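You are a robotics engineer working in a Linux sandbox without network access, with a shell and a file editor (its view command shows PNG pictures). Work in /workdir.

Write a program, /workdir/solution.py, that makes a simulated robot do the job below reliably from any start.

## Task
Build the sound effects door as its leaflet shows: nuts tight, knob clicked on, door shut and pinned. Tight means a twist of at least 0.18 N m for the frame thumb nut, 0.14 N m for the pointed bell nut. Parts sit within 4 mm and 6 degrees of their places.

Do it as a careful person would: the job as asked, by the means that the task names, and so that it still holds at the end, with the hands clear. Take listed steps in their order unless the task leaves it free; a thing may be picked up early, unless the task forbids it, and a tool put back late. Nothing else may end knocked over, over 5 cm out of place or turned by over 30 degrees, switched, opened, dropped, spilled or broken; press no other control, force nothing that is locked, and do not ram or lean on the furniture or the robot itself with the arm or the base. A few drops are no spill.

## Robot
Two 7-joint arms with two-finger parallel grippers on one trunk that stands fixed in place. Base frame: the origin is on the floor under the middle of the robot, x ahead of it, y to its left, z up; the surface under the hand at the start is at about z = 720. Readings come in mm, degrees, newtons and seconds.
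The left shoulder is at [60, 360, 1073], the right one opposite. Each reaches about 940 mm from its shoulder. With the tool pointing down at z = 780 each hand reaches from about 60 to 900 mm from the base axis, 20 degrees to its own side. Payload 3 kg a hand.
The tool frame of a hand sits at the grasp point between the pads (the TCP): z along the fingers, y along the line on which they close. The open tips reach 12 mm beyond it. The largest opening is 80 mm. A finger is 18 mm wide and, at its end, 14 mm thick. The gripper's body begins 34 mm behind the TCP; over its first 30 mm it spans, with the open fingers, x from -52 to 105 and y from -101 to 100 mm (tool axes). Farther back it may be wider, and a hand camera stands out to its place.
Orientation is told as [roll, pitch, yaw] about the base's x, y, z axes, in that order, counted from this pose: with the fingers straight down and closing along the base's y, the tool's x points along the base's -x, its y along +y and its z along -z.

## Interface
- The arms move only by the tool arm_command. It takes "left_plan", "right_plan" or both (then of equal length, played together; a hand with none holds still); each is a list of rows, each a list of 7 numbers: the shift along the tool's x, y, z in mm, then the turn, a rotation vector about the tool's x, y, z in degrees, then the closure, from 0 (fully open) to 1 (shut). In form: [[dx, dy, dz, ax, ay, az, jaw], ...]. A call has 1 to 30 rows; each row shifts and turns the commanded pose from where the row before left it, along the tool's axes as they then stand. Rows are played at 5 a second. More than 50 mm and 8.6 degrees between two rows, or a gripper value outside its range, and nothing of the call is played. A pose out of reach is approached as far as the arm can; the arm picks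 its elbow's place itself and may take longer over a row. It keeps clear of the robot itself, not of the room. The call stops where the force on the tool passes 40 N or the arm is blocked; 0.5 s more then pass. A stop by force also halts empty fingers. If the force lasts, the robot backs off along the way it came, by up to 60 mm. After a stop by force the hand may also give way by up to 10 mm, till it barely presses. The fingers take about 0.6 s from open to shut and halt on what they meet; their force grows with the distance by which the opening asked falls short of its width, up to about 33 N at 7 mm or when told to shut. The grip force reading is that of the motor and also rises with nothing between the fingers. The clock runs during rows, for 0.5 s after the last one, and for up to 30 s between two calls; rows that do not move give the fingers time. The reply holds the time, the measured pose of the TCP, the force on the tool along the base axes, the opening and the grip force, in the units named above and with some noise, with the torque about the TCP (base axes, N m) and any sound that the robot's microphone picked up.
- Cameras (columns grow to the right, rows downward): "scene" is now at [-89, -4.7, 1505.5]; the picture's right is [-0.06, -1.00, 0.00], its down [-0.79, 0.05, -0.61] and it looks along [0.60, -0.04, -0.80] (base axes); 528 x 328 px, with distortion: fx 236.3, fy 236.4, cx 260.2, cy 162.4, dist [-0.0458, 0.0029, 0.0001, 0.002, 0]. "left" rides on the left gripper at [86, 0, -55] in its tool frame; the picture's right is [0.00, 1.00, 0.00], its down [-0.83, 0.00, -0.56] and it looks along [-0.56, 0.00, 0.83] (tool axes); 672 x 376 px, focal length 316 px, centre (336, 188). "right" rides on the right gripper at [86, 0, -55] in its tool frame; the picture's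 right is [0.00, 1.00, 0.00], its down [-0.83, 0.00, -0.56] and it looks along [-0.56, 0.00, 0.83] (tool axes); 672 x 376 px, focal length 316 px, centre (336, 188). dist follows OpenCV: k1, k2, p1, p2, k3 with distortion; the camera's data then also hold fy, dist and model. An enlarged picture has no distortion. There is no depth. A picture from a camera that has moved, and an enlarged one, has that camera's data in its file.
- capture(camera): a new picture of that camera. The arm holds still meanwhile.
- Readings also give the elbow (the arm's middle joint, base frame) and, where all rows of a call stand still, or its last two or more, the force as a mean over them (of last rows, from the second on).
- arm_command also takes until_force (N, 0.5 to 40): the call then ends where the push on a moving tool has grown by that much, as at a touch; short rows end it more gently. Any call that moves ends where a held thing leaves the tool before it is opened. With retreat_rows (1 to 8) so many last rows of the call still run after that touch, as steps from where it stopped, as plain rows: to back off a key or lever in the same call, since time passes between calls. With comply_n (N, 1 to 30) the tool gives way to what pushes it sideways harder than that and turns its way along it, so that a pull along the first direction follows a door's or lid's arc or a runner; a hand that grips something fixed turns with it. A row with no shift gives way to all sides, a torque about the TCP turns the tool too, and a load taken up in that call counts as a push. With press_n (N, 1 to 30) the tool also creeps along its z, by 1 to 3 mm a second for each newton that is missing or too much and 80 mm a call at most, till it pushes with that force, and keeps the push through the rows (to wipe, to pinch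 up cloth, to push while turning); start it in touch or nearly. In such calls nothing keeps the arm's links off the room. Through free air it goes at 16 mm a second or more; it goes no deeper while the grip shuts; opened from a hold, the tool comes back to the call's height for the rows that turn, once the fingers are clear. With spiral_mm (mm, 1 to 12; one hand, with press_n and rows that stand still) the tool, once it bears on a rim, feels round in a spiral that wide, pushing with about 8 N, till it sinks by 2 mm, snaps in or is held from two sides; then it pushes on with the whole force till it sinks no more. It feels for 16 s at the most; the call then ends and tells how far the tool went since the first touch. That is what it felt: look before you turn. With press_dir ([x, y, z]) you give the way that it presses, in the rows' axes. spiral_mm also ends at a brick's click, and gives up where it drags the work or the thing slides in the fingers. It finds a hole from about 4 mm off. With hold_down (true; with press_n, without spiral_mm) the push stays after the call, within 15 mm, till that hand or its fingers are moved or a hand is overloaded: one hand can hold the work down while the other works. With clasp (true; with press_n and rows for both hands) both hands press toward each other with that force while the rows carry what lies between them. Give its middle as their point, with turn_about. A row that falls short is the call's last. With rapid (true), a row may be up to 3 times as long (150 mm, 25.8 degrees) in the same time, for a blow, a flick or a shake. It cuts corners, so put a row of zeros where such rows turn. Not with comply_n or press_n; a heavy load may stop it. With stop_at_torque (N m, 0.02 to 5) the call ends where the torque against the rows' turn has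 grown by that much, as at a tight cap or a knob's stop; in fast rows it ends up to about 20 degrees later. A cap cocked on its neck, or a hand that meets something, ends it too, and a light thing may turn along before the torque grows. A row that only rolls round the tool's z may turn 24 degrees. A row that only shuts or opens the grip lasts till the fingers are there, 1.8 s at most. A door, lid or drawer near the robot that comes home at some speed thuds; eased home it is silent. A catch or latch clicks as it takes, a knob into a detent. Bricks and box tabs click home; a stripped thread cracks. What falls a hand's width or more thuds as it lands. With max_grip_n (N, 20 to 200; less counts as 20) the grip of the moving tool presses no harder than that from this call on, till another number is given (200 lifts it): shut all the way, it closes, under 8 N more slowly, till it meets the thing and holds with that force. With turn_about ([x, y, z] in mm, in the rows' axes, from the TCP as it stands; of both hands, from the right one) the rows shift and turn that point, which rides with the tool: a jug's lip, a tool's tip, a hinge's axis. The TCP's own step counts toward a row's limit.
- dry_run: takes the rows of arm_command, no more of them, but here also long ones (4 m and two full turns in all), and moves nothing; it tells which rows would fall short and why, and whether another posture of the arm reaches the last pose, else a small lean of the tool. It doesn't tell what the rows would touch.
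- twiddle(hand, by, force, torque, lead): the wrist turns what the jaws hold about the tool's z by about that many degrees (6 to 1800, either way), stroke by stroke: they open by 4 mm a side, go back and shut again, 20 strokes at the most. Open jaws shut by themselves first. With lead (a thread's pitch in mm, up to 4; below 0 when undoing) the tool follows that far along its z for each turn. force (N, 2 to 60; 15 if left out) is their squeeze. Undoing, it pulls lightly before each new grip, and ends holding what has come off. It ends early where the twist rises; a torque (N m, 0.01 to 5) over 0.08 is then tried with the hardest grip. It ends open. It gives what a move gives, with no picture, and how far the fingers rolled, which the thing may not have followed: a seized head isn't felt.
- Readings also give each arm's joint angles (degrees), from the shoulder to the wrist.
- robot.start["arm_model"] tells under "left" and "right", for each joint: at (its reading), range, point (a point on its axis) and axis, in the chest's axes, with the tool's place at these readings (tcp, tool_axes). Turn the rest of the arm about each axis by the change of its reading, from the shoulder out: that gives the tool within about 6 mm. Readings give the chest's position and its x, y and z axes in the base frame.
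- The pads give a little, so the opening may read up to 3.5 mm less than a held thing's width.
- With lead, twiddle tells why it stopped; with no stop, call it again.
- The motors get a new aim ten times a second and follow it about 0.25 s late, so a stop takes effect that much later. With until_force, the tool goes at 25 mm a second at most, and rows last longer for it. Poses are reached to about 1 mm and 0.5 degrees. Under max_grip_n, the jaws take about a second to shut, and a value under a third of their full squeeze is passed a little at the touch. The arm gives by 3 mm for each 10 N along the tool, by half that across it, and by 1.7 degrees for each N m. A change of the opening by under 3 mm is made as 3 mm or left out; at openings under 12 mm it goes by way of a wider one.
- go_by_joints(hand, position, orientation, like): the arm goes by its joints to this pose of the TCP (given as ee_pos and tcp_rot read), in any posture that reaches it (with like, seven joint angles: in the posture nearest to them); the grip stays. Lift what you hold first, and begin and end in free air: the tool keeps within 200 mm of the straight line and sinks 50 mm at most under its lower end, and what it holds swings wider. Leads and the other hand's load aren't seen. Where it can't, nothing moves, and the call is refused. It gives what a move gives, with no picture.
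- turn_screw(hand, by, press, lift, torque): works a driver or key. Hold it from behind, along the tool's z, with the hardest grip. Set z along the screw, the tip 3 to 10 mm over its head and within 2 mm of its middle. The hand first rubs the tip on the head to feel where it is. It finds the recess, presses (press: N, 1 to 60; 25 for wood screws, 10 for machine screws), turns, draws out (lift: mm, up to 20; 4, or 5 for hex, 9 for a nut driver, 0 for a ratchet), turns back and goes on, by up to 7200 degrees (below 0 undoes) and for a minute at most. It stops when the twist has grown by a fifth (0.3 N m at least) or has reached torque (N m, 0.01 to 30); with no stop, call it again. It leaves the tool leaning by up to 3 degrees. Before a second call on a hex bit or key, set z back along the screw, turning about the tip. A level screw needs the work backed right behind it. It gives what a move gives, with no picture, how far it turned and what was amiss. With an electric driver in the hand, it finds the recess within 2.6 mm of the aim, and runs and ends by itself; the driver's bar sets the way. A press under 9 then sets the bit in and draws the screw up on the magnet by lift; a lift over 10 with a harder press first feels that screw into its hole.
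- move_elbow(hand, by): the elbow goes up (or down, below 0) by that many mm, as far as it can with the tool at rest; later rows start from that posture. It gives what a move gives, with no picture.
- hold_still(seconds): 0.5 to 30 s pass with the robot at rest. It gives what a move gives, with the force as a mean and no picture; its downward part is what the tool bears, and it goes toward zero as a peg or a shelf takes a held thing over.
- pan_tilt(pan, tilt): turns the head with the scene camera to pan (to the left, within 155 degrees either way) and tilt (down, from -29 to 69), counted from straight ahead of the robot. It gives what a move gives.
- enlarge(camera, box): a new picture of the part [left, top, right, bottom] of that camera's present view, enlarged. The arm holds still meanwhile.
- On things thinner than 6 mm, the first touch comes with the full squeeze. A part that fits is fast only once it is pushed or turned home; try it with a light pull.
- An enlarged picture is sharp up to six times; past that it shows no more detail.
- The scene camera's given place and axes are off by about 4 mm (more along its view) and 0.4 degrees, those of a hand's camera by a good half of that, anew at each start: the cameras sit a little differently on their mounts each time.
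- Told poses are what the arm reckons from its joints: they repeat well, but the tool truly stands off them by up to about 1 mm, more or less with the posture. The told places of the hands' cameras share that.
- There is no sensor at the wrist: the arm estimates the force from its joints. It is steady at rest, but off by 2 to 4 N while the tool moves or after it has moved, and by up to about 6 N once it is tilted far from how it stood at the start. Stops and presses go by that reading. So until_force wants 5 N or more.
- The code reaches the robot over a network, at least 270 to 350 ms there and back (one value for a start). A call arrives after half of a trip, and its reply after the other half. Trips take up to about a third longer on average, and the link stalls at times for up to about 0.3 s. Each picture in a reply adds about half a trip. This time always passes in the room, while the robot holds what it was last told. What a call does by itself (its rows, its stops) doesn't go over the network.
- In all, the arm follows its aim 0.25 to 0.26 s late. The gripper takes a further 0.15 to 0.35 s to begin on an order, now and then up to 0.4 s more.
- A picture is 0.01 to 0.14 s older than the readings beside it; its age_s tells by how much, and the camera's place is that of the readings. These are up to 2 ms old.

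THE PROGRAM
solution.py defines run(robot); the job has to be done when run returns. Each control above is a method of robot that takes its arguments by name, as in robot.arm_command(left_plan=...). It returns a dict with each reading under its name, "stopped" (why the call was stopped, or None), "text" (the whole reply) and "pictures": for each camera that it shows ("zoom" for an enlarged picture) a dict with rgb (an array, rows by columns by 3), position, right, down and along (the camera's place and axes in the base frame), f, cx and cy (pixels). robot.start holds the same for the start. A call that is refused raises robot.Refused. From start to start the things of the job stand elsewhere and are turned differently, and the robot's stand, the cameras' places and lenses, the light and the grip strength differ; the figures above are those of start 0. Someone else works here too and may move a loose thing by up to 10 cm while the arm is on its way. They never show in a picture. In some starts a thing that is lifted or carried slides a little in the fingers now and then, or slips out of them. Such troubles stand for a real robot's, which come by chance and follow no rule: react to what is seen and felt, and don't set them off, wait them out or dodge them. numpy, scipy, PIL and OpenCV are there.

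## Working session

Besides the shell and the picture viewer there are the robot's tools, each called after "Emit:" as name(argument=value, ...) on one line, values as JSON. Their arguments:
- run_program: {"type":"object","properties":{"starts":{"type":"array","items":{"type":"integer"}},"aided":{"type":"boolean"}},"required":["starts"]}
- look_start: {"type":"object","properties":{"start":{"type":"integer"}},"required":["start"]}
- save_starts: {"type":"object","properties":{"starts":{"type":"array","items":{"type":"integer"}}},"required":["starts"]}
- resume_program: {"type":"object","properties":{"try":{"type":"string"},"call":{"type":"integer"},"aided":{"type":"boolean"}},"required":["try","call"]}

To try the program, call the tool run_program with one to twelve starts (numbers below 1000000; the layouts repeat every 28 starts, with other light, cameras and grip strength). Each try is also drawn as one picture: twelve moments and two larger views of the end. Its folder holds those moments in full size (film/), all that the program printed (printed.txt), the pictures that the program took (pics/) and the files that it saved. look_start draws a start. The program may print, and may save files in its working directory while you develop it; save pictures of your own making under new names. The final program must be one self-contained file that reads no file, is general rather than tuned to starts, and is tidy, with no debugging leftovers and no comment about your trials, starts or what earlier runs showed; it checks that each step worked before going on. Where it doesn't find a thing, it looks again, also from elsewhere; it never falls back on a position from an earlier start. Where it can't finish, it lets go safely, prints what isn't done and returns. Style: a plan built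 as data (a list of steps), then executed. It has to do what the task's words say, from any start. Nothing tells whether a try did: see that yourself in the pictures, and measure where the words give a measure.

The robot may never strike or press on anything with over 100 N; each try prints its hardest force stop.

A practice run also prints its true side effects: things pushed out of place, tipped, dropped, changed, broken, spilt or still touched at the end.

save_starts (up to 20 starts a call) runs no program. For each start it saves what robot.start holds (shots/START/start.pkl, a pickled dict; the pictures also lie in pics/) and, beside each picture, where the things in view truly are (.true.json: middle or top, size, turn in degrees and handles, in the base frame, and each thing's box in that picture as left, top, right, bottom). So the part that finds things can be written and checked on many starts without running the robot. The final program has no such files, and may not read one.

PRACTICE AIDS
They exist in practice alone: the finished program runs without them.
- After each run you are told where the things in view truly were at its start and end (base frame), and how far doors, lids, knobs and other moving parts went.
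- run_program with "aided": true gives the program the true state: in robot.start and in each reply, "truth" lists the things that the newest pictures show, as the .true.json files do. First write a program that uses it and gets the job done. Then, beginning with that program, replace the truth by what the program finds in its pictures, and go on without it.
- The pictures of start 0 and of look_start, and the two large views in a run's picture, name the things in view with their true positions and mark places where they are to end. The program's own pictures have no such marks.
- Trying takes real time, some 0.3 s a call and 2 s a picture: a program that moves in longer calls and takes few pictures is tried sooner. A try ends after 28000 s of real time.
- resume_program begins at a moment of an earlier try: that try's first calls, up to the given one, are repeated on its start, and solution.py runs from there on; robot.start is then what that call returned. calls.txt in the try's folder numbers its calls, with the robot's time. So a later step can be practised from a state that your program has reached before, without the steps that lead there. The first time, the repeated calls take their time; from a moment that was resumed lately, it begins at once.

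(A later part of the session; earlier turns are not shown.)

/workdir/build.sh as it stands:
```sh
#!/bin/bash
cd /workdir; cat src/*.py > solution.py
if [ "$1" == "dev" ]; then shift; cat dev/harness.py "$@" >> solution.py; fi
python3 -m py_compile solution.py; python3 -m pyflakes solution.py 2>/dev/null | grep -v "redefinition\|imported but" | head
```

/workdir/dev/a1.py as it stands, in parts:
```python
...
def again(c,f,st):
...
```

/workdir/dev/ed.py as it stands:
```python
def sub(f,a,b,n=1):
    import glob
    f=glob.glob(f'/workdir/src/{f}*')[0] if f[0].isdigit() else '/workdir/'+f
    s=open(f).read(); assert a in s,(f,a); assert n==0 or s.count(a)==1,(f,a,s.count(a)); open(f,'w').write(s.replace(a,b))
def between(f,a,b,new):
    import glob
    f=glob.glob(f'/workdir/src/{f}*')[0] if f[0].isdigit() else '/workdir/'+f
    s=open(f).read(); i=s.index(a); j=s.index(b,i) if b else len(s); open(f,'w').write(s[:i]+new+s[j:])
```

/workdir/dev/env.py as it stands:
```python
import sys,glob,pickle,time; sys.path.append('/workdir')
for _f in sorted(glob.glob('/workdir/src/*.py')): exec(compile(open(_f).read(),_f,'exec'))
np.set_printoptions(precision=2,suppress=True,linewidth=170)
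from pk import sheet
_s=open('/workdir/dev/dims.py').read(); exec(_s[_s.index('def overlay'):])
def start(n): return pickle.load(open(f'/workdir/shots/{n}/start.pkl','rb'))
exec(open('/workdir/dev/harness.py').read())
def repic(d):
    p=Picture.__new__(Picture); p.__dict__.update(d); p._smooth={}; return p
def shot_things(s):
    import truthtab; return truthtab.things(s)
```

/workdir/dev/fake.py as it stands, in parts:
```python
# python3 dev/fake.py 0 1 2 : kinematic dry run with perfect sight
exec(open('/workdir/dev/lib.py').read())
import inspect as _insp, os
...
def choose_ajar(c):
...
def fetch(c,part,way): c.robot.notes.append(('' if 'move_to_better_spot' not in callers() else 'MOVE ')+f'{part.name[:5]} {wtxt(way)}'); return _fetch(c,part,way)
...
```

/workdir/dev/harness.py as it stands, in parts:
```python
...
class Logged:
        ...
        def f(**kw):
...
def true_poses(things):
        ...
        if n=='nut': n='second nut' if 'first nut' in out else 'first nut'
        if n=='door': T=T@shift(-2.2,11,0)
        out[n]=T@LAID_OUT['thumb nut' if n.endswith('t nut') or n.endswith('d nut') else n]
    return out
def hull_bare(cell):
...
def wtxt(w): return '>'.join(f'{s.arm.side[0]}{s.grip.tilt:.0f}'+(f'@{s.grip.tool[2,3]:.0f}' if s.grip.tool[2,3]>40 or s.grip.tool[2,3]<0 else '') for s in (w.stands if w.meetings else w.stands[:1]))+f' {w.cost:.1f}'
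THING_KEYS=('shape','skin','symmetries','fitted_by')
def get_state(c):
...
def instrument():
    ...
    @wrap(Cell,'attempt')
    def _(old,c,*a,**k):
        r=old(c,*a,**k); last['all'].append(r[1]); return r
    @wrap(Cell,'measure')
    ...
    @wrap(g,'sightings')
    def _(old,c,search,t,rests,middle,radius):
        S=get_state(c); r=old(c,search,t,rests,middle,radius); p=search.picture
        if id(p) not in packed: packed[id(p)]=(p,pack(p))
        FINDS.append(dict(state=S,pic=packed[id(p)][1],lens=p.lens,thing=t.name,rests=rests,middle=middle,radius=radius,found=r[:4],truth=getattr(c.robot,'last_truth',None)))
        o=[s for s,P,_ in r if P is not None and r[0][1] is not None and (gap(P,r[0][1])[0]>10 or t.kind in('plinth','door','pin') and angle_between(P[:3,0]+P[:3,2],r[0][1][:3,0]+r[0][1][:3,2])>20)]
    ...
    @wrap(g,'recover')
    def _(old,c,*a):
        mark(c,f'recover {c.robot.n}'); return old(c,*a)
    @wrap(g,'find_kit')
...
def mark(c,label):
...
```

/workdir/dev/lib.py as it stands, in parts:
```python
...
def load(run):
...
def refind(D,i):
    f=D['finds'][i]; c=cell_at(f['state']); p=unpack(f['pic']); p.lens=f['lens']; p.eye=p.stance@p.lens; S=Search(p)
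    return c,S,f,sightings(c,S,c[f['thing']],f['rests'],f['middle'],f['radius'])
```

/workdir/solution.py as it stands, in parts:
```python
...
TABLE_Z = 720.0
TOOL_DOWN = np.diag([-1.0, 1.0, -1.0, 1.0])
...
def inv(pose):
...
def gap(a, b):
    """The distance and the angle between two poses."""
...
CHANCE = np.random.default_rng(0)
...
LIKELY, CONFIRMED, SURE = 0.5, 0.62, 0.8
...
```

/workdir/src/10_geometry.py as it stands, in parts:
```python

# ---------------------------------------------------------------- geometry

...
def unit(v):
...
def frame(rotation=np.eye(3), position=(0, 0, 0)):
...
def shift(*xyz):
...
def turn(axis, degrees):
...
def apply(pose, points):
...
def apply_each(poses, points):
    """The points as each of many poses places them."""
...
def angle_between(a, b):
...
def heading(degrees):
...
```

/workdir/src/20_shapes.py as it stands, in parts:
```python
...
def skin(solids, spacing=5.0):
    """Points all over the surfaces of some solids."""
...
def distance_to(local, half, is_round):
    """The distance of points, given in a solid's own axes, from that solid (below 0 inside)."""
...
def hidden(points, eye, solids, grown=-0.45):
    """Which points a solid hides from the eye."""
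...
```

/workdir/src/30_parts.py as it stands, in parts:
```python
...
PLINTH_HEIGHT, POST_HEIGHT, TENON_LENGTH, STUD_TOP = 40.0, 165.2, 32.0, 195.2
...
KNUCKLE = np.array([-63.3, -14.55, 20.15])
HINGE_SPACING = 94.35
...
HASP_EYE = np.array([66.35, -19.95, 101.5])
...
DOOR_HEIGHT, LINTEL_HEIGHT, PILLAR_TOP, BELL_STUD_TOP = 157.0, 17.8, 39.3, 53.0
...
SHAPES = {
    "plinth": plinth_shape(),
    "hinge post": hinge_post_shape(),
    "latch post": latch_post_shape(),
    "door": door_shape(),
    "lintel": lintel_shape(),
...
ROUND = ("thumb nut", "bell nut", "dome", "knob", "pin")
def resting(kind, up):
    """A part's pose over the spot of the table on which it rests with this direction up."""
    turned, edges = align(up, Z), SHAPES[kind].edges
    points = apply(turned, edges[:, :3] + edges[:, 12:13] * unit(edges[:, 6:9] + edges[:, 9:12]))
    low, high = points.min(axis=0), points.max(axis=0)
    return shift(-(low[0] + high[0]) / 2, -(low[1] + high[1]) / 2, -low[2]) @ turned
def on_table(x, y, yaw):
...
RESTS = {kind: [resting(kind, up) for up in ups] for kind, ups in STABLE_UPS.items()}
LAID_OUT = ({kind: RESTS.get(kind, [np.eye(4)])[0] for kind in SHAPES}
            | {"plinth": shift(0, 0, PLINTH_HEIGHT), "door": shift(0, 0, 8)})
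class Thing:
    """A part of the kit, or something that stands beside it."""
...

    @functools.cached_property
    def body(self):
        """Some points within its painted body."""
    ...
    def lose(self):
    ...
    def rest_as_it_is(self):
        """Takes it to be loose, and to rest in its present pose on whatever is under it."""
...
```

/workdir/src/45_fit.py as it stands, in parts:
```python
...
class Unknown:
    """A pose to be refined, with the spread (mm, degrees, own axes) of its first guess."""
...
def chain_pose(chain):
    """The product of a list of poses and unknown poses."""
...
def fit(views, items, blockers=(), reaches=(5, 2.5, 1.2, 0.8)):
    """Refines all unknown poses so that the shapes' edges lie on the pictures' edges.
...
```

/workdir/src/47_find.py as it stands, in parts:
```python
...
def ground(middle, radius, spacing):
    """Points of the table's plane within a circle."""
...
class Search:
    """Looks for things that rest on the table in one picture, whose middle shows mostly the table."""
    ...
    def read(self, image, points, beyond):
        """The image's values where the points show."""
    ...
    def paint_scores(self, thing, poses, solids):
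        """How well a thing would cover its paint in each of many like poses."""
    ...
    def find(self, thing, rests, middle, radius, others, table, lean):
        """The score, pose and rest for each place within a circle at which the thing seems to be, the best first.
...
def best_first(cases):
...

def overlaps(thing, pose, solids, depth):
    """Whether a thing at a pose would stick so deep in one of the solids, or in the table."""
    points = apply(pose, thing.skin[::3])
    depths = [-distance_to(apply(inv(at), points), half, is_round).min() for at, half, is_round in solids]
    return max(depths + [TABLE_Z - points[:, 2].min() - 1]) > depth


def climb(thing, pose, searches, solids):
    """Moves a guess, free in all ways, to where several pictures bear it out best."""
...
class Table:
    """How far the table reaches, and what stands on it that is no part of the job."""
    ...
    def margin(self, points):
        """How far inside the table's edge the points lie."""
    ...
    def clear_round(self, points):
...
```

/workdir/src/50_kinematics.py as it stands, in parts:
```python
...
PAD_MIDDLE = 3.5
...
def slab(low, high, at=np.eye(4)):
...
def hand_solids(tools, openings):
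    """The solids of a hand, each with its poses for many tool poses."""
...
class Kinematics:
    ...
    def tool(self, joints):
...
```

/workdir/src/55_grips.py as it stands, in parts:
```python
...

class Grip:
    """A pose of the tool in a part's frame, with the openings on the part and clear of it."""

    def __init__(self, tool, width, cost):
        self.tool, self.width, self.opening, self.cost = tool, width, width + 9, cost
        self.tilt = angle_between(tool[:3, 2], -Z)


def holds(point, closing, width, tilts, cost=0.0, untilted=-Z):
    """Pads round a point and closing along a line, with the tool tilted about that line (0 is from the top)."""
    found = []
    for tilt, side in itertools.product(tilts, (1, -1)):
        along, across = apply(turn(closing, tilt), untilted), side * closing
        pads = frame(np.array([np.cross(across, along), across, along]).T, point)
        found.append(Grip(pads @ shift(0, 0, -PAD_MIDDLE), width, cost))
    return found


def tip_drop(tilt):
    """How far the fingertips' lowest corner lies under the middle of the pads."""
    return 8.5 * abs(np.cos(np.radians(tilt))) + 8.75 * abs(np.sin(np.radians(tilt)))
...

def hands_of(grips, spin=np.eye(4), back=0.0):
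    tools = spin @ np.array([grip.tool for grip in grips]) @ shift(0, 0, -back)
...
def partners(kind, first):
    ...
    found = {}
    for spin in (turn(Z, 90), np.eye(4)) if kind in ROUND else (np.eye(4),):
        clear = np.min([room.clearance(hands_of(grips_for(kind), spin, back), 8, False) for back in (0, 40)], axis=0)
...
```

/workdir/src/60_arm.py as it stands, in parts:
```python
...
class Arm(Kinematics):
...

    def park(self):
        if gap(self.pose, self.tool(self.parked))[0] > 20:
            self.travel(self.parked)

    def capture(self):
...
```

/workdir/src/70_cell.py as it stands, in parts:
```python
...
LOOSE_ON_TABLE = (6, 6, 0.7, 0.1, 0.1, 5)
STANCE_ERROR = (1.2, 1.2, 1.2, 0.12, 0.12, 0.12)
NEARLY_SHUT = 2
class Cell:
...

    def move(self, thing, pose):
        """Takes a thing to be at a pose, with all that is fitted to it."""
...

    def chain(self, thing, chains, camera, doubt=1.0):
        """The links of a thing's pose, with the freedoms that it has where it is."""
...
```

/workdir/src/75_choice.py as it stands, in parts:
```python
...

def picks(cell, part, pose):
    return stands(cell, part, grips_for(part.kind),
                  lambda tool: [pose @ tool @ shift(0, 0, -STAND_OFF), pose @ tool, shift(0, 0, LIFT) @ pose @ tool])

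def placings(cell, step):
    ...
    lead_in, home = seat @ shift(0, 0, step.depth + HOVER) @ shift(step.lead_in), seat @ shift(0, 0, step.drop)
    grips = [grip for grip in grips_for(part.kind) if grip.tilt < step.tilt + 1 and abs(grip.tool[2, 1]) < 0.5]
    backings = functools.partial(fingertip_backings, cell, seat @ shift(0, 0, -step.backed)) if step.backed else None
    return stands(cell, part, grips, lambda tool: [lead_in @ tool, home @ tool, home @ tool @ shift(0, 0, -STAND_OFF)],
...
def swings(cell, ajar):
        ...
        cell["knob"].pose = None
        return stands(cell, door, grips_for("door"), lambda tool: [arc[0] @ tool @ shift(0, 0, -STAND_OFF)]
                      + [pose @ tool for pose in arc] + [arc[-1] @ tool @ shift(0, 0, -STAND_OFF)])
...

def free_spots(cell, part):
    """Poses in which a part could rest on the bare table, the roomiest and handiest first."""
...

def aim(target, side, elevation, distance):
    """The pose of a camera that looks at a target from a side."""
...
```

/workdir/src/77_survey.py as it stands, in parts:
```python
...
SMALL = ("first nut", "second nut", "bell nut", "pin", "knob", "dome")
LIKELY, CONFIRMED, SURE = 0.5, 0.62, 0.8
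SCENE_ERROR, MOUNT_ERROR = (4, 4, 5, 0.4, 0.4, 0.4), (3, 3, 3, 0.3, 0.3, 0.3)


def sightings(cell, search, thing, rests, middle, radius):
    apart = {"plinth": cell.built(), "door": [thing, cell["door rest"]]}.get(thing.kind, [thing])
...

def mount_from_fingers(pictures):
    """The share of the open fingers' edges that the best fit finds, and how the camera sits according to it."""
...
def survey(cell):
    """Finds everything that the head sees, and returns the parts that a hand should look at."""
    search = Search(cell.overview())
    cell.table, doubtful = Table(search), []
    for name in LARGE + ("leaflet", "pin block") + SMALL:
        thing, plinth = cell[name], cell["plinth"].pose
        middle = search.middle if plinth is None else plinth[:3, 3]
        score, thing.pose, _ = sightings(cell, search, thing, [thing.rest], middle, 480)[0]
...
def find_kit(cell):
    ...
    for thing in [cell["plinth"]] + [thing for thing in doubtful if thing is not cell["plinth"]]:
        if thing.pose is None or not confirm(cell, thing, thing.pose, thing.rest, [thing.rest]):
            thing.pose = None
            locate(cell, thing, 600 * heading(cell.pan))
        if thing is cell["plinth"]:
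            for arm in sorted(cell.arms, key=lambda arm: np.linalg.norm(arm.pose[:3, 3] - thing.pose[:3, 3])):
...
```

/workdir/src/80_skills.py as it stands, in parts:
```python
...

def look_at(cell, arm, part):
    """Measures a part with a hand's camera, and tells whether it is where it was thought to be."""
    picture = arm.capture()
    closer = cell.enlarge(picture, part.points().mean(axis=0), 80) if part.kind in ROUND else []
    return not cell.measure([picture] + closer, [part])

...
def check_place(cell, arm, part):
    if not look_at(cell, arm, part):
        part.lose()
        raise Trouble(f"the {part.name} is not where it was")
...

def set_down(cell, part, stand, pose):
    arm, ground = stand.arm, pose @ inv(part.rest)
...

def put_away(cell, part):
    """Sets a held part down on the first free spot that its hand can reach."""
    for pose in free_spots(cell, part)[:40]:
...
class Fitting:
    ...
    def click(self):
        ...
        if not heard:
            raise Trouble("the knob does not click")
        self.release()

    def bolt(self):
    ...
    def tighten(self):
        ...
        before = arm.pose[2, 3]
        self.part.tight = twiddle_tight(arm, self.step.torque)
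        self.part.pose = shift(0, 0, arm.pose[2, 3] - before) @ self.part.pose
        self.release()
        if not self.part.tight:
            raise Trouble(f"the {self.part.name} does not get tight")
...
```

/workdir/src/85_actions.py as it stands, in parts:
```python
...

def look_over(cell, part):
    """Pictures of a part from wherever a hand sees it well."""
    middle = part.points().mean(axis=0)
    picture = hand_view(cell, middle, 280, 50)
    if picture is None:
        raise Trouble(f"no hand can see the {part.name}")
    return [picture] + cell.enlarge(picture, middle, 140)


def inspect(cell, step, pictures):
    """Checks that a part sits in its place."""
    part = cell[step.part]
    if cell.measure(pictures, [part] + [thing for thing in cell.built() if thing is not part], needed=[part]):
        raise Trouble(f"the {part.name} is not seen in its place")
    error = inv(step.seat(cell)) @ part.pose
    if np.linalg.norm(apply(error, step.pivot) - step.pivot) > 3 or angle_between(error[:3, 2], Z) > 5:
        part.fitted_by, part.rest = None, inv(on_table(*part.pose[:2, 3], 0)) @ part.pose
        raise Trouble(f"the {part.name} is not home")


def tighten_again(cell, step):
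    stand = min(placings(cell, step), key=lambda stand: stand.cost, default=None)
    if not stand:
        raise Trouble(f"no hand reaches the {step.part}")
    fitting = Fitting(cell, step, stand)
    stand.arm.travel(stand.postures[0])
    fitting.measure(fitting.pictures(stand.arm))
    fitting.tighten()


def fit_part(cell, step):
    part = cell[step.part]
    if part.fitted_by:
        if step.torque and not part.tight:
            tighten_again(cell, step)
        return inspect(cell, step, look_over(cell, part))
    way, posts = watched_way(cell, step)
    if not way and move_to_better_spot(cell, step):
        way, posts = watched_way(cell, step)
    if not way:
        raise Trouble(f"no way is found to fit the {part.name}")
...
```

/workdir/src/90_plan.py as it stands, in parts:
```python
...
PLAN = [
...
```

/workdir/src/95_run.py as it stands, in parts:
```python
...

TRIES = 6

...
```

```bash
cd /workdir; cat > /tmp/e2.py <<'E'
exec(open('/workdir/dev/ed.py').read())
sub('30','''    points = apply(turned, edges[:, :3] + edges[:, 12:13] * unit(edges[:, 6:9] + edges[:, 9:12]))
''','''    points = apply(turned, np.vstack([edges[:, :3] + edges[:, 12:13] * edges[:, i:i + 3] for i in (6, 9)]))
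''')
between('47','def overlaps(','def climb','''def overlaps(thing, pose, solids, depth):
    """Whether a thing at a pose would stick so deep in one of the solids."""
    points = apply(pose, thing.skin[::3])
    return any(distance_to(apply(inv(at), points), half, is_round).min() < -depth for at, half, is_round in solids)


''')
sub('dev/harness.py',"        if n=='door': T=T@shift(-2.2,11,0)\n","        if n=='door': T=T@shift(-2.2,11,0)\n        if n=='pin': T=T@turn(Z,90)\n")
# grips
between('55','class Grip:','def tip_drop','''class Grip:
    """A pose of the tool in a part's frame, with the openings on the part and clear of it."""

    def __init__(self, tool, width, cost):
        self.tool, self.width, self.opening, self.cost = tool, width, width + 9, cost
        self.tilt = angle_between(tool[:3, 2], -Z)
        self.fits = True    # whether the part may be fitted in this grip


def holds(point, closing, width, tilts, cost=0.0, untilted=-Z):
    """Pads round a point and closing along a line, with the tool tilted about that line (0 is from the top)."""
    found = []
    for tilt, side in itertools.product(tilts, (1, -1)):
        along, across = apply(turn(closing, tilt), untilted), side * closing
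        pads = frame(np.array([np.cross(across, along), across, along]).T, point)
        found.append(Grip(pads @ shift(0, 0, -PAD_MIDDLE), width, cost))
    return found


''')
between('55','def hands_of','@functools.cache\ndef partners','''PINCHES = {  # where else a part can be pinched: the point, the line of closing and the width
    "hinge post": [((0, 0, z), line, width) for z in (151, 75, -17)
                   for line, width in ((X, 28), (Y, 28), (unit(X - Y), 38.6)) if z > 0 or width < 30],
    "latch post": [(point, line, width) for z in (151, 45)
                   for point, line, width in (((-4.55, 1, z), X, 37), ((0, 0, z), Y, 28))],
    "door": [(KNUCKLE + (-1.5, 0, 5.5 + low), Z, 11) for low in (0, HINGE_SPACING)] + [(HASP_EYE - 3.5 * Z, Z, 7)],
    "lintel": [((x, 0, 9), line, width) for x in (36, -36, 87, -87) for line, width in ((Y, 28), (Z, LINTEL_HEIGHT))],
    "thumb nut": [((0, 0, 9.6), Y, 25.5), ((0, 0, 7.5), Z, 15)],
    "bell nut": [((0, 0, 8), Y, 21.5), ((0, 0, 11.75), Z, 23.5)],
    "dome": [((0, 0, 4), Y, 50)],
    "knob": [((0, 0, 18), Y, 27), ((0, 0, 13.25), Z, 26.5)],
    "pin": [((0, 0, 33), Y, 13.5)],
}


def fallen_holds(kind):
    """Holds from above for each way in which a part can come to lie, with the fingertips clear of the table."""
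    found = []
    for rest, (point, line, width) in itertools.product(RESTS[kind], PINCHES[kind]):
        slope = abs(rest[2, :3] @ line)
        if slope < 0.4 and not (rest is LAID_OUT[kind] and line is not Z):
            up = unit(np.cross(np.cross(line, rest[2, :3]), line))
            for tilt in (0, 22, -22, 45, -45):
                rise = 2.5 + tip_drop(tilt) + slope * (width / 2 + 19) - apply(rest, point)[2]
                if rise < 7.5:
                    found += holds(point + max(rise, -2) * up, line, width, [tilt], 1 + abs(tilt) / 200, -up)
    if kind == "door":
        found += holds((0, 0, 11), Y, 12, (180, 150, 210), 1) + holds((-42, 0, 70), Y, 12, (-90, -120, -60), 1)
    for grip in found:
        grip.fits = False
    return found


def hands_of(grips, spin=np.eye(4), back=0.0):
    tools = spin @ np.array([grip.tool for grip in grips]) @ shift(0, 0, -back)
    return hand_solids(tools, [grip.opening for grip in grips])


@functools.cache
def grips_for(kind):
    """All grips on a kind of part in which only the pads touch it."""
    grips = HOLDS[kind] + fallen_holds(kind)
    clear = Room(skin(SHAPES[kind].solids, 2.5)).clearance(hands_of(grips), table=False)
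    return [grip for grip, room in zip(grips, clear) if room > 2.5]


''')
sub('55','''    "hinge post": [((0, 0, z), line, width) for z in (151, 75, -17)
                   for line, width in ((X, 28), (Y, 28), (unit(X - Y), 38.6)) if z > 0 or width < 30],
''','''    "hinge post": [((0, 0, z), line, width) for z in (151, 75) for line, width in ((Y, 28), (unit(X - Y), 38.6))],
''')
sub('55','''for spin in (turn(Z, 90), np.eye(4)) if kind in ROUND else (np.eye(4),):''','''for spin in [turn(Z, angle) for angle in ((180, 90, 0) if kind in ROUND else (0,))]:''')
sub('75','''    grips = [grip for grip in grips_for(part.kind) if grip.tilt < step.tilt + 1 and abs(grip.tool[2, 1]) < 0.5]
''','''    grips = [grip for grip in grips_for(part.kind) if grip.fits and grip.tilt < step.tilt + 1 and abs(grip.tool[2, 1]) < 0.5]
''')
sub('75','''        return stands(cell, door, grips_for("door"), lambda''','''        return stands(cell, door, HOLDS["door"], lambda''')
sub('75','''def picks(cell, part, pose):
    return stands(cell, part, grips_for(part.kind),
''','''def picks(cell, part, pose, grips=None):
    return stands(cell, part, grips or grips_for(part.kind),
''')
between('75','def free_spots','def aim(','''def free_spots(cell, part, rest):
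    """Spots of the bare table on which a part could rest so, the roomiest and handiest first."""
    yaws = [0] if part.kind in ROUND and abs(rest[2, 2]) > 0.9 else range(0, 360, 30)
    spots = np.array([on_table(x, y, yaw) for x in range(340, 760, 25) for y in range(-500, 501, 25) for yaw in yaws])
    points = apply_each(spots @ rest, part.skin[::max(1, len(part.skin) // 40)])
    others = np.vstack([thing.points()[::3] for thing in cell.known() if thing is not part] + [cell.table.clutter])
    room = cKDTree(others[:, :2]).query(points[..., :2], distance_upper_bound=70)[0].min(axis=1)
    to_plinth = np.linalg.norm(spots[:, :2, 3] - cell["plinth"].pose[:2, 3], axis=1)
    costs = (np.maximum(70 - room, 0) / 30 + np.maximum(230 - to_plinth, 0) / 60
             + np.hypot(spots[:, 0, 3] - 480, spots[:, 1, 3] / 2) / 150)
    costs += np.random.default_rng(0).uniform(0, 0.6, len(costs))
    usable = np.flatnonzero((room > 22) & (cell.table.margin(points).min(axis=1) > 40))
    return spots[usable[np.argsort(costs[usable])]]


def better_spots(cell, part):
    """Spots and rests for a part: lying as usual, or else as it has fallen."""
    usual = RESTS[part.kind][0]
    yield from ((spot, usual) for spot in free_spots(cell, part, usual)[:24])
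    for rest in RESTS[part.kind][1:]:
        if abs(rest[2, 2] - part.rest[2, 2]) < 0.2:
            yield from ((spot, rest) for spot in free_spots(cell, part, rest)[:8])


def way_to_better_spot(cell, step, cost_as_it_lies=np.inf):
    """A way to a spot from which the part can be fitted better when its turn has come, that spot and the rest on it."""
    part = cell[step.part]
    starts = first_stands(cell, part)
    with foreseeing(cell, step):
        ends = placings(cell, step)
    best, least = None, 2 * cost_as_it_lies
    for spot, rest in better_spots(cell, part):
        if least <= cheapest(starts) + 2 * cheapest(ends) + 1.5:
            break
        with foreseeing(cell, step):
            later = best_way(cell, part, picks(cell, part, spot @ rest), ends).cost
        if 2 * later < least:
            way = best_way(cell, part, starts, picks(cell, part, spot @ rest))
            if way.cost + 2 * later < least:
                best, least = (way, spot, rest), way.cost + 2 * later
    return best


''')
# cell
between('70','    def chain(self',None,'''    def chain(self, thing, chains, camera, doubt=1.0, slid=0):
        """The links of a thing's pose, with the freedoms that it has where it is."""
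        if thing not in chains:
            arm, step = self.holder(thing), thing.fitted_by
            if arm:
                slide = np.multiply(SLIDE_IN_HAND, (doubt, 1, doubt, 1, doubt, 1))
                slide += 0 if camera == arm.side else STANCE_ERROR
                chains[thing] = [arm.pose, Unknown(PADS @ turn(Y, slid), slide), inv(PADS) @ arm.in_hand]
            elif step:
                pivot = Unknown(inv(self[step.host].pose) @ thing.pose @ shift(step.pivot), step.play)
                chains[thing] = self.chain(self[step.host], chains, camera) + [pivot, inv(shift(step.pivot))]
            elif thing.rest is None:
                chains[thing] = [Unknown(thing.pose @ shift(thing.centre), FREE), shift(-thing.centre)]
            else:
                chains[thing] = [Unknown(thing.spot(), LOOSE_ON_TABLE), thing.rest]
        return chains[thing]

    def attempt(self, pictures, things, reaches, slid=0):
        """One fit of things to pictures: the things' chains and the shares of their edges that were found."""
        camera, chains, errors = pictures[0].camera, {}, {id(pictures[0].stance): np.eye(4)}
        views = [(picture, [picture.stance, errors.setdefault(id(picture.stance), Unknown(np.eye(4), STANCE_ERROR)),
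                            picture.lens], picture.blockers, []) for picture in pictures]
        items = [(thing.shape, self.chain(thing, chains, camera, reaches[0] / 1.5, slid)) for thing in things]
        others = [solid for thing in self.known() if thing not in things for solid in thing.solids()]
        return chains, np.array(fit(views, items, others, reaches))

    def measure(self, pictures, things, needed=None, least=0.5):
        """Fits things to pictures, in the terms of the first picture's stance.

        Returns the needed things that agree too little with the pictures; if there are any, nothing changes.
        """
        chains, shares = self.attempt(pictures, things, NEAR)
        wider = [(WIDE, 0, 0.97, shares.size), (WIDEST, 0, 0.6, shares.size)]
        wider += [(WIDE, slid, 0.8, 1) for slid in SLIDES if self.holder(things[0])]
        for reaches, slid, enough, count in wider:
            if shares[:count].min() < enough:
                other_chains, other_shares = self.attempt(pictures, things, reaches, slid)
                if other_shares.sum() > shares.sum() + (0.06 if slid else 0.02):
                    chains, shares = other_chains, other_shares
        unseen = [thing for thing, share in zip(things, shares) if share < least and thing in (needed or things)]
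        if not unseen:
            moved = list(things) + (self.built() if self["plinth"] in chains else [])
            for thing, chain in [(thing, self.chain(thing, chains, pictures[0].camera)) for thing in moved]:
                thing.pose = chain_pose(chain)
                if self.holder(thing):
                    self.holder(thing).in_hand = chain_pose(chain[1:])
        return unseen
''')
sub('70','''STANCE_ERROR = (1.2''','''FREE = (5, 5, 5, 5, 5, 5)
NEAR, WIDE, WIDEST = (1.5, 1.2, 0.8, 0.8), (5, 2.5, 1.2, 0.8), (12, 8, 5, 2.5, 1.2, 0.8)
SLIDES = (4, -4, 8, -8, 13, -13, 20, -20)
STANCE_ERROR = (1.2''')
# survey
between('77','def sightings','def mount_from','''def sightings(cell, search, thing, rests, middle, radius, lean=0):
    others = [other for other in cell.known() if other not in cell.companions(thing) and not cell.holder(other)]
    return search.find(thing, rests, middle, radius, others, cell.table, lean)


def relocate(cell, thing, pose, rest):
    cell.move(thing, pose)
    thing.rest = rest
    if rest is None:
        thing.rest_as_it_is()
    elif rest is LAID_OUT["door"]:
        cell["door rest"].pose = thing.spot()


def hand_view(cell, point, distance, elevation, unlike=()):
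    """A picture of a point by the nearest empty hand that can see it, from another side than some others; or None."""
    sides = itertools.product(range(0, 360, 30), (elevation, elevation - 15, elevation - 30))
    eyes = [aim(point, side, lowered, distance) for side, lowered in sides]
    solids = [solid for thing in cell.known() for solid in thing.solids()]
    sights = [(point + 35 * unit(eye[:3, 3] - point))[None] for eye in eyes]
    costs = [1 + eye[2, 2] + 3 * hidden(sight, eye[:3, 3], solids)[0] + CHANCE.uniform(0, 0.2)
             + sum(3 * (eye[:3, 2] @ picture.eye[:3, 2]) ** 4 for picture in unlike) for eye, sight in zip(eyes, sights)]
    for arm in sorted(cell.arms, key=lambda arm: np.linalg.norm(arm.shoulder - point)):
        posture, _ = viewpoint(cell, arm, eyes, costs, arm.other.berth(arm.other.waiting()))
        if posture is not None and not arm.load:
            arm.other.park()
            arm.set_opening(80)
            arm.travel(posture)
            return arm.capture()
    return None


def views(cell, near):
    """Pictures in which to search, each with a circle: first round a place, then farther and from elsewhere."""
    overview = cell.overview()
    yield overview, near, 220
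    yield hand_view(cell, near, 400, 85), near, 300
    yield overview, near, 800
    for aside in (40, -40):
        yield cell.overview(aside), 700 * heading(cell.pan + aside), 500
    places = ground(near, 620, 280)
    for place in sorted(places[cell.table.margin(places) > 0], key=lambda place: np.linalg.norm(place - near)):
        yield hand_view(cell, place, 420, 70), place, 300


def confirm(cell, thing, pose):
    """Whether a close look finds the thing, as it is laid out, about where it seemed to be."""
    middle = apply(pose, thing.centre)
    with supposing(cell):
        relocate(cell, thing, pose, LAID_OUT[thing.kind])
        picture = hand_view(cell, middle, 190 + thing.size / 2, 65)
    if picture is None:
        return False
    score, pose, rest = sightings(cell, Search(picture), thing, [LAID_OUT[thing.kind]], middle, 25 + thing.size / 5)[0]
    if score > CONFIRMED:
        relocate(cell, thing, pose, rest)
    return score > CONFIRMED


def fallen_rests(thing):
    """The ways in which a part may lie on the table or on the plinth, or stand in its holder."""
    raised = [shift(0, 0, PLINTH_HEIGHT) @ rest for rest in RESTS[thing.kind]]
    return RESTS[thing.kind] + raised + ([LAID_OUT["door"]] if thing.kind == "door" else [])


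def weigh(cell, thing, pose, rest, pictures, searches):
    """The score, pose and rest that a guess comes to in several pictures; with no rest it is free in all ways."""
    standing = rest is LAID_OUT["door"]
    solids = [solid for other in cell.known() if not (standing and other.kind == "door rest") for solid in other.solids()]
    with supposing(cell):
        thing.pose, thing.rest = pose if rest is not None else climb(thing, pose, searches, solids), rest
        chains, (share,) = cell.attempt(pictures, [thing], WIDE if rest is not None else (2.5, 1.2, 0.8))
    pose = chain_pose(chains[thing])
    paint = np.mean([search.paint_scores(thing, pose[None], solids) for search in searches])
    if overlaps(thing, pose, solids + [TABLE_TOP], 3):
        return 0.0, pose, rest
    return share * min(1.0, 0.25 + paint) * (1 if rest is not None else 0.92), pose, rest


def examine(cell, thing, pose):
    """Whether close looks from two sides find the thing, however it lies, about where it seemed to be."""
    pictures, searches, guesses = [], [], []
    for _ in range(2):
        with supposing(cell):
            thing.pose, middle = pose, apply(pose, thing.centre)
            picture = hand_view(cell, middle, 190 + thing.size / 2, 65, [search.picture for search in searches])
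        if picture is None:
            break
        searches.append(Search(picture))
        found = sightings(cell, searches[-1], thing, fallen_rests(thing), middle, 45 + thing.size / 5, LEAN)
        guesses += [case for case in distinct(found, thing) if case[0] > FAINT][:8]
        if not guesses:
            return False
        pose = best_first(guesses)[0][1]
        pictures += [picture] + (cell.enlarge(picture, apply(pose, thing.centre), 80) if thing.kind in ROUND else [])
    cases = [(0.0, None, None)] + [weigh(cell, thing, pose, rest, pictures, searches) for _, pose, rest in guesses]
    if best_first(cases)[0][0] < SURE:
        cases += [weigh(cell, thing, pose, None, pictures, searches) for _, pose, _ in guesses]
    score, pose, rest = best_first(cases)[0]
    if score > LIKELY:
        relocate(cell, thing, pose, rest)
    return score > LIKELY


def distinct(sighted, thing):
    """The sightings that are not much like a better one."""
    kept = []
    for case in sighted[:-1]:
        points = apply(case[1], [thing.centre, thing.centre + 30 * Z])
        if not any(rest is case[2] and np.abs(apply(pose, [thing.centre, thing.centre + 30 * Z]) - points).max() < 6
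                   for _, pose, rest in kept):
            kept.append(case)
    return kept


def locate(cell, thing, near, fallen):
    """Finds a thing that is not where it was thought to be, beginning near a place."""
    rests, lean, least, check = (fallen_rests(thing), LEAN, FAINT, examine) if fallen else (
        [LAID_OUT[thing.kind]], 0, LIKELY, confirm)
    tried = [np.full(3, np.inf)]
    for picture, middle, radius in views(cell, near * (1, 1, 0) + TABLE_Z * Z):
        found, count = sightings(cell, Search(picture), thing, rests, middle, radius, lean) if picture else [], len(tried)
        for score, pose, _ in found:
            middle = apply(pose, thing.centre) if score > least and len(tried) < count + 2 else None
            if middle is not None and np.linalg.norm(tried - middle, axis=1).min() > 30:
                tried.append(middle)
                if check(cell, thing, pose):
                    return cell.table.clear_round(thing.points())
    raise Trouble(f"the {thing.name} is not found")


''')
sub('77','''LIKELY, CONFIRMED, SURE = 0.5, 0.62, 0.8
''','''FAINT, LIKELY, CONFIRMED, SURE = 0.3, 0.5, 0.62, 0.8
LEAN = 8
TABLE_TOP = slab((0, -2000, 0), (2000, 2000, TABLE_Z))
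''')
sub('77','''        if thing.pose is None or not confirm(cell, thing, thing.pose, thing.rest, [thing.rest]):
            thing.pose = None
            locate(cell, thing, 600 * heading(cell.pan))
''','''        if thing.pose is None or not confirm(cell, thing, thing.pose):
            thing.pose = None
            locate(cell, thing, 600 * heading(cell.pan), fallen=False)
''')
sub('77','''    search = Search(cell.overview())
    cell.table, doubtful = Table(search), []
''','''    search = Search(cell.overview())
    cell.table, doubtful = Table(search), []
    for thing in cell.known():
        thing.lose()
''')
sub('70','''    def move(self, thing, pose):''','''    def companions(self, thing):
        """A thing, and what goes with it where someone moves it."""
        return {"plinth": self.built(), "door": [thing, self["door rest"]]}.get(thing.kind, [thing])

    def move(self, thing, pose):''')
sub('60','''    def park(self):
        if gap(self.pose, self.tool(self.parked))[0] > 20:
            self.travel(self.parked)
''','''    def waiting(self):
        """The posture in which the arm keeps out of the way; a load stays over the table."""
        if not self.load:
            return self.parked
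        tools = np.array([shift(x, np.sign(self.shoulder[1]) * y, 1120) @ TOOL_DOWN
                          for y in (480, 380, 280) for x in (400, 500, 600)])
        postures, strains = self.postures(tools[[np.argmax(self.cell.table.margin(tools[:, :3, 3]) > 70)]])
        return postures[0, np.argmin(strains[0])]

    def park(self):
        posture = self.waiting()
        if gap(self.pose, self.tool(posture))[0] > 20:
            self.travel(posture)
''')
# skills
sub('80','''def look_at(cell, arm, part):''','''def look_at(cell, arm, part, least=0.5):''')
sub('80','''    closer = cell.enlarge(picture, part.points().mean(axis=0), 80) if part.kind in ROUND else []
    return not cell.measure([picture] + closer, [part])''','''    closer = cell.enlarge(picture, part.middle(), 80) if part.kind in ROUND else []
    return not cell.measure([picture] + closer, [part], least=least)''')
sub('80','''    if not look_at(cell, arm, part):
        part.lose()''','''    if not look_at(cell, arm, part, 0.4 if part.faint else 0.72):
        part.lose()''')
between('80','def set_down','# ------','''def set_down(cell, part, stand, spot, rest):
    """Lowers a held part till it meets the table, and lets it go."""
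    arm, pose = stand.arm, spot @ rest @ stand.symmetry
    arm.other.park()
    arm.travel(stand.postures[2])
    height = 8 if look_at(cell, arm, part) else 30
    arm.glide(shift(0, 0, height) @ pose @ inv(arm.in_hand))
    if not arm.line(shift(0, 0, -height) @ pose @ inv(arm.in_hand), 1.5, until_force=5)["stopped"]:
        raise Trouble(f"the {part.name} meets no table")
    part.pose, part.rest = pose, rest @ stand.symmetry
    let_go(arm, stand.grip)
    check_place(cell, arm, part)


def move_to_better_spot(cell, step, cost_as_it_lies=np.inf):
    """Tells whether a better spot for the step's part was found."""
    part, found = cell[step.part], way_to_better_spot(cell, step, cost_as_it_lies)
    if found:
        way, spot, rest = found
        set_down(cell, part, fetch(cell, part, way), spot, rest)
    return bool(found)


def put_away(cell, arm):
    """Sets a hand's load down on a free spot: lying if the hand can lay it, or else as it hangs."""
    part = arm.load
    for rest in RESTS[part.kind] + [resting(part.kind, part.pose[2, :3])]:
        for spot in free_spots(cell, part, rest)[:20]:
            for stand in picks(cell, part, spot @ rest, [arm.grip]):
                if stand.arm is arm:
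                    return set_down(cell, part, stand, spot, rest)
    raise Trouble(f"no free spot is found for the {part.name}")


''')
sub('80','''        self.part.tight = twiddle_tight''','''        self.part.fast = twiddle_tight''')
sub('80','''        if not self.part.tight:''','''        if not self.part.fast:''')
sub('80','''            raise Trouble("the knob does not click")
''','''            raise Trouble("the knob does not click")
        self.part.fast = True
''')
sub('85','''        put_away(cell, part)
''','''        put_away(cell, cell.holder(part))
''')
between('85','def look_over','def tighten_again','''def look_over(cell, part):
    """Pictures of a part from wherever a hand sees it well."""
    picture = hand_view(cell, part.middle(), 280, 50)
    if picture is None:
        raise Trouble(f"no hand can see the {part.name}")
    return [picture] + cell.enlarge(picture, part.middle(), 140)


def seen_on_frame(cell, part, pictures, least=0.5):
    things = [part] + [thing for thing in cell.built() if thing is not part]
    return not cell.measure(pictures, things, needed=[part], least=least)


def inspect(cell, step, pictures):
    """Checks that a part sits in its place."""
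    part = cell[step.part]
    if not seen_on_frame(cell, part, pictures):
        part.lose()
        raise Trouble(f"the {part.name} is not seen in its place")
    error = inv(step.seat(cell)) @ part.pose
    if np.linalg.norm(apply(error, step.pivot) - step.pivot) > 3 or angle_between(error[:3, 2], Z) > 5:
        part.fast = False
        if not step.torque:
            part.rest_as_it_is()
        raise Trouble(f"the {part.name} is not home")


def found_in_place(cell, step):
    """Whether a part that was lost close to its place is there after all, or on the way in."""
    part, seat = cell[step.part], step.seat(cell)
    if np.linalg.norm(apply(seat, part.centre) - part.last_seen) > 100 or step.backed and not part.fast:
        return False
    with supposing(cell):
        part.pose = seat
        pictures = look_over(cell, part)
    for height in np.arange(0, step.depth, 5):
        part.pose, part.fitted_by = seat @ shift(0, 0, height), step
        if seen_on_frame(cell, part, pictures, CONFIRMED):
            return True
    part.pose, part.fitted_by = None, None
    return False


''')
sub('85','''        if step.torque and not part.tight:''','''        if step.torque and not part.fast:''')
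between('95','TRIES = 6',None,'''TRIES = 8


def feel_hands(cell):
    """Notes what has slipped out of a hand."""
    for arm in cell.arms:
        if arm.load:
            arm.play([arm.pose] * 5)
            if arm.opening < 1.5:
                arm.load.lose()
                arm.load = None


def recover(cell, step, afresh):
    """Takes the hands away after trouble, and finds the frame and the step's part again."""
    feel_hands(cell)
    part, plinth = cell[step.part], cell["plinth"]
    arm = cell.holder(part)
    if arm and (afresh or not look_at(cell, arm, part)):
        put_away(cell, arm)
    if cell.measure([cell.overview()], cell.built(), needed=[plinth]):
        locate(cell, plinth, plinth.middle(), fallen=False)
    if part.pose is None and not found_in_place(cell, step):
        locate(cell, part, part.last_seen, fallen=True)
        part.faint = np.linalg.norm(part.middle() - part.last_seen) < 8


def persist(cell, action, step):
    for attempt in range(TRIES):
        try:
            if attempt:
                recover(cell, step, afresh=attempt % 3 == 0)
            return action(cell, step)
        except Trouble as trouble:
            print(f"Trouble with the step '{step.title}': {trouble}.")
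    raise Trouble(f"the step '{step.title}' is given up")


def prepare(cell):
    for _ in range(3):
        try:
            find_kit(cell)
            return choose_ajar(cell)
        except Trouble as trouble:
            print(f"Trouble with finding the kit: {trouble}.")
    raise Trouble("the kit is not found")


def stand_down(cell):
    """Sets down what is still held and takes the hands away."""
    for _ in range(TRIES):
        try:
            feel_hands(cell)
            for arm in cell.arms:
                if arm.load:
                    put_away(cell, arm)
            return cell.park()
        except Trouble as trouble:
            print(f"Trouble with clearing the hands: {trouble}.")


def run(robot):
    cell = Cell(robot)
    try:
        prepare(cell)
        for step in PLAN:
            for coming in PLAN[len(cell.done):]:
                if coming.drive and not cell[coming.part].handy:
                    persist(cell, bring_within_reach, coming)
            persist(cell, step.action, step)
            cell.done.append(step)
    except Trouble as trouble:
        print(f"Stopping: {trouble}.")
    stand_down(cell)
    left = [step.title for step in PLAN[len(cell.done):]]
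    print(f"Not done: {'; '.join(left)}." if left else "The door is built, shut and pinned.")
''')
sub('dev/harness.py','''    def _(old,c,search,t,rests,middle,radius):
        S=get_state(c); r=old(c,search,t,rests,middle,radius); p=search.picture''','''    def _(old,c,search,t,rests,middle,radius,lean=0):
        S=get_state(c); r=old(c,search,t,rests,middle,radius,lean); p=search.picture''')
sub('dev/harness.py',"middle=middle,radius=radius,found","middle=middle,radius=radius,lean=lean,found")
sub('dev/harness.py',"THING_KEYS=('shape','skin','symmetries','fitted_by')","THING_KEYS=('shape','skin','symmetries','fitted_by','body')")
sub('dev/harness.py','''    def _(old,c,*a):
        mark(c,f'recover {c.robot.n}'); return old(c,*a)''','''    def _(old,c,*a,**k):
        mark(c,f'recover {c.robot.n}'); return old(c,*a,**k)''')
sub('dev/lib.py',"f['rests'],f['middle'],f['radius'])","f['rests'],f['middle'],f['radius'],f.get('lean',0))")
E
python3 /tmp/e2.py; ./build.sh; cat > /tmp/t2.py <<'E'
exec(open('/workdir/dev/lib.py').read())
for k in HOLDS:
    g=grips_for(k); t=time.time()
    fits=[x for x in g if x.fits]; sp=[x for x in g if not x.fits]
    direct=[x for x in sp if any(p.fits and p.tilt<(7 if 'nut' in k else 121) for p in partners(k,x))]
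    print(k,len(fits),len(sp),'of',len(fallen_holds(k)),'with a fitting partner',len(direct),'%.1fs'%(time.time()-t))
    th=Thing(k,k)
    for r in RESTS[k]:
        P=on_table(500,0,0)@r; ok=[x for x in g if height_over_table(hand_solids((P@x.tool)[None],x.opening))[0]>1.2]
        print('   ',r[2,:3].round(2),'z',r[2,3].round(1),'grips',len(ok),'direct',len([x for x in ok if x in direct or x.fits]),sorted({(round(x.width),round(x.tilt)) for x in ok})[:14])
E
python3 /tmp/t2.py
```

```text
hinge post 33 34 of 60 with a fitting partner 34 3.0s
    [ 0. -1.  0.] z 14.0 grips 21 direct 21 [(20, 90), (20, 105), (20, 120), (20, 135), (28, 45), (28, 60), (28, 70), (28, 75), (28, 90), (28, 105), (28, 110)]
    [1. 0. 0.] z 14.0 grips 11 direct 11 [(28, 45), (28, 68), (28, 90), (28, 112)]
    [-1.  0.  0.] z 14.0 grips 11 direct 11 [(28, 45), (28, 68), (28, 90), (28, 112)]
    [0.69 0.72 0.  ] z 19.3 grips 9 direct 9 [(39, 45), (39, 68), (39, 90)]
latch post 31 34 of 60 with a fitting partner 34 2.4s
    [ 0. -1.  0.] z 14.0 grips 18 direct 18 [(20, 90), (20, 105), (20, 120), (20, 135), (37, 60), (37, 75), (37, 90), (37, 105), (37, 110)]
    [-1.  0.  0.] z 14.0 grips 9 direct 9 [(28, 45), (28, 68), (28, 90), (28, 112)]
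    [0.93 0.36 0.  ] z 21.6 grips 10 direct 10 [(28, 68), (28, 90), (28, 112)]
    [0.   0.98 0.21] z 16.4 grips 20 direct 20 [(37, 45), (37, 56), (37, 60), (37, 75), (37, 78), (37, 90), (37, 100), (37, 105)]
door 10 42 of 64 with a fitting partner 36 2.2s
    [ 0. -1.  0.] z 6.0 grips 20 direct 14 [(7, 90), (11, 90)]
    [0.05 1.   0.  ] z 24.4 grips 9 direct 9 [(7, 90), (11, 90)]
lintel 28 50 of 80 with a fitting partner 50 4.5s
    [0. 0. 1.] z 0.0 grips 28 direct 28 [(28, 0), (28, 20)]
    [0. 1. 0.] z 14.0 grips 22 direct 22 [(18, 90)]
    [ 0.34  0.   -0.94] z 50.5 grips 24 direct 24 [(28, 115), (28, 138), (28, 155), (28, 160), (28, 178)]
thumb nut 16 22 of 22 with a fitting partner 5 3.8s
    [0. 0. 1.] z 0.0 grips 12 direct 12 [(26, 0), (26, 6), (26, 14), (26, 25), (26, 35), (26, 45), (26, 53)]
    [ 0.  0. -1.] z 15.0 grips 2 direct 2 [(26, 180)]
    [1. 0. 0.] z 12.9 grips 17 direct 3 [(15, 90), (26, 45), (26, 68), (26, 90), (26, 112), (26, 135)]
bell nut 16 30 of 30 with a fitting partner 8 5.5s
    [0. 0. 1.] z 0.0 grips 12 direct 12 [(22, 0), (22, 6), (22, 14), (22, 25), (22, 35), (22, 45), (22, 53)]
    [1. 0. 0.] z 10.8 grips 21 direct 3 [(22, 45), (22, 68), (22, 78), (22, 90), (22, 101), (22, 112), (22, 135), (24, 90)]
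    [ 0.84  0.   -0.55] z 16.8 grips 12 direct 7 [(22, 78), (22, 101), (22, 112), (22, 123), (22, 135), (22, 145), (22, 168)]
dome 14 10 of 10 with a fitting partner 10 0.9s
    [0. 0. 1.] z 0.0 grips 9 direct 9 [(50, 0), (50, 14), (50, 25), (50, 35), (50, 45)]
    [ 0.  0. -1.] z 18.4 grips 8 direct 8 [(50, 135), (50, 158), (50, 180)]
knob 14 40 of 40 with a fitting partner 24 8.2s
    [0. 0. 1.] z 0.0 grips 15 direct 11 [(27, 0), (27, 14), (27, 23), (27, 25), (27, 35), (27, 45), (27, 46), (27, 53)]
    [ 0.  0. -1.] z 26.5 grips 8 direct 8 [(27, 135), (27, 158), (27, 180)]
    [1. 0. 0.] z 13.4 grips 24 direct 15 [(26, 90), (27, 45), (27, 53), (27, 68), (27, 90), (27, 112), (27, 113), (27, 135)]
    [0.93 0.   0.38] z 7.3 grips 22 direct 9 [(27, 23), (27, 25), (27, 35), (27, 45), (27, 46), (27, 53), (27, 68), (27, 90), (27, 112), (27, 113)]
pin 32 10 of 10 with a fitting partner 4 1.8s
    [1. 0. 0.] z 6.7 grips 21 direct 21 [(6, 65), (6, 90), (14, 40), (14, 50), (14, 65), (14, 90), (14, 115), (14, 130), (42, 90)]
    [ 0.  0. -1.] z 42.0 grips 8 direct 2 [(14, 135), (14, 158), (14, 180)]
```

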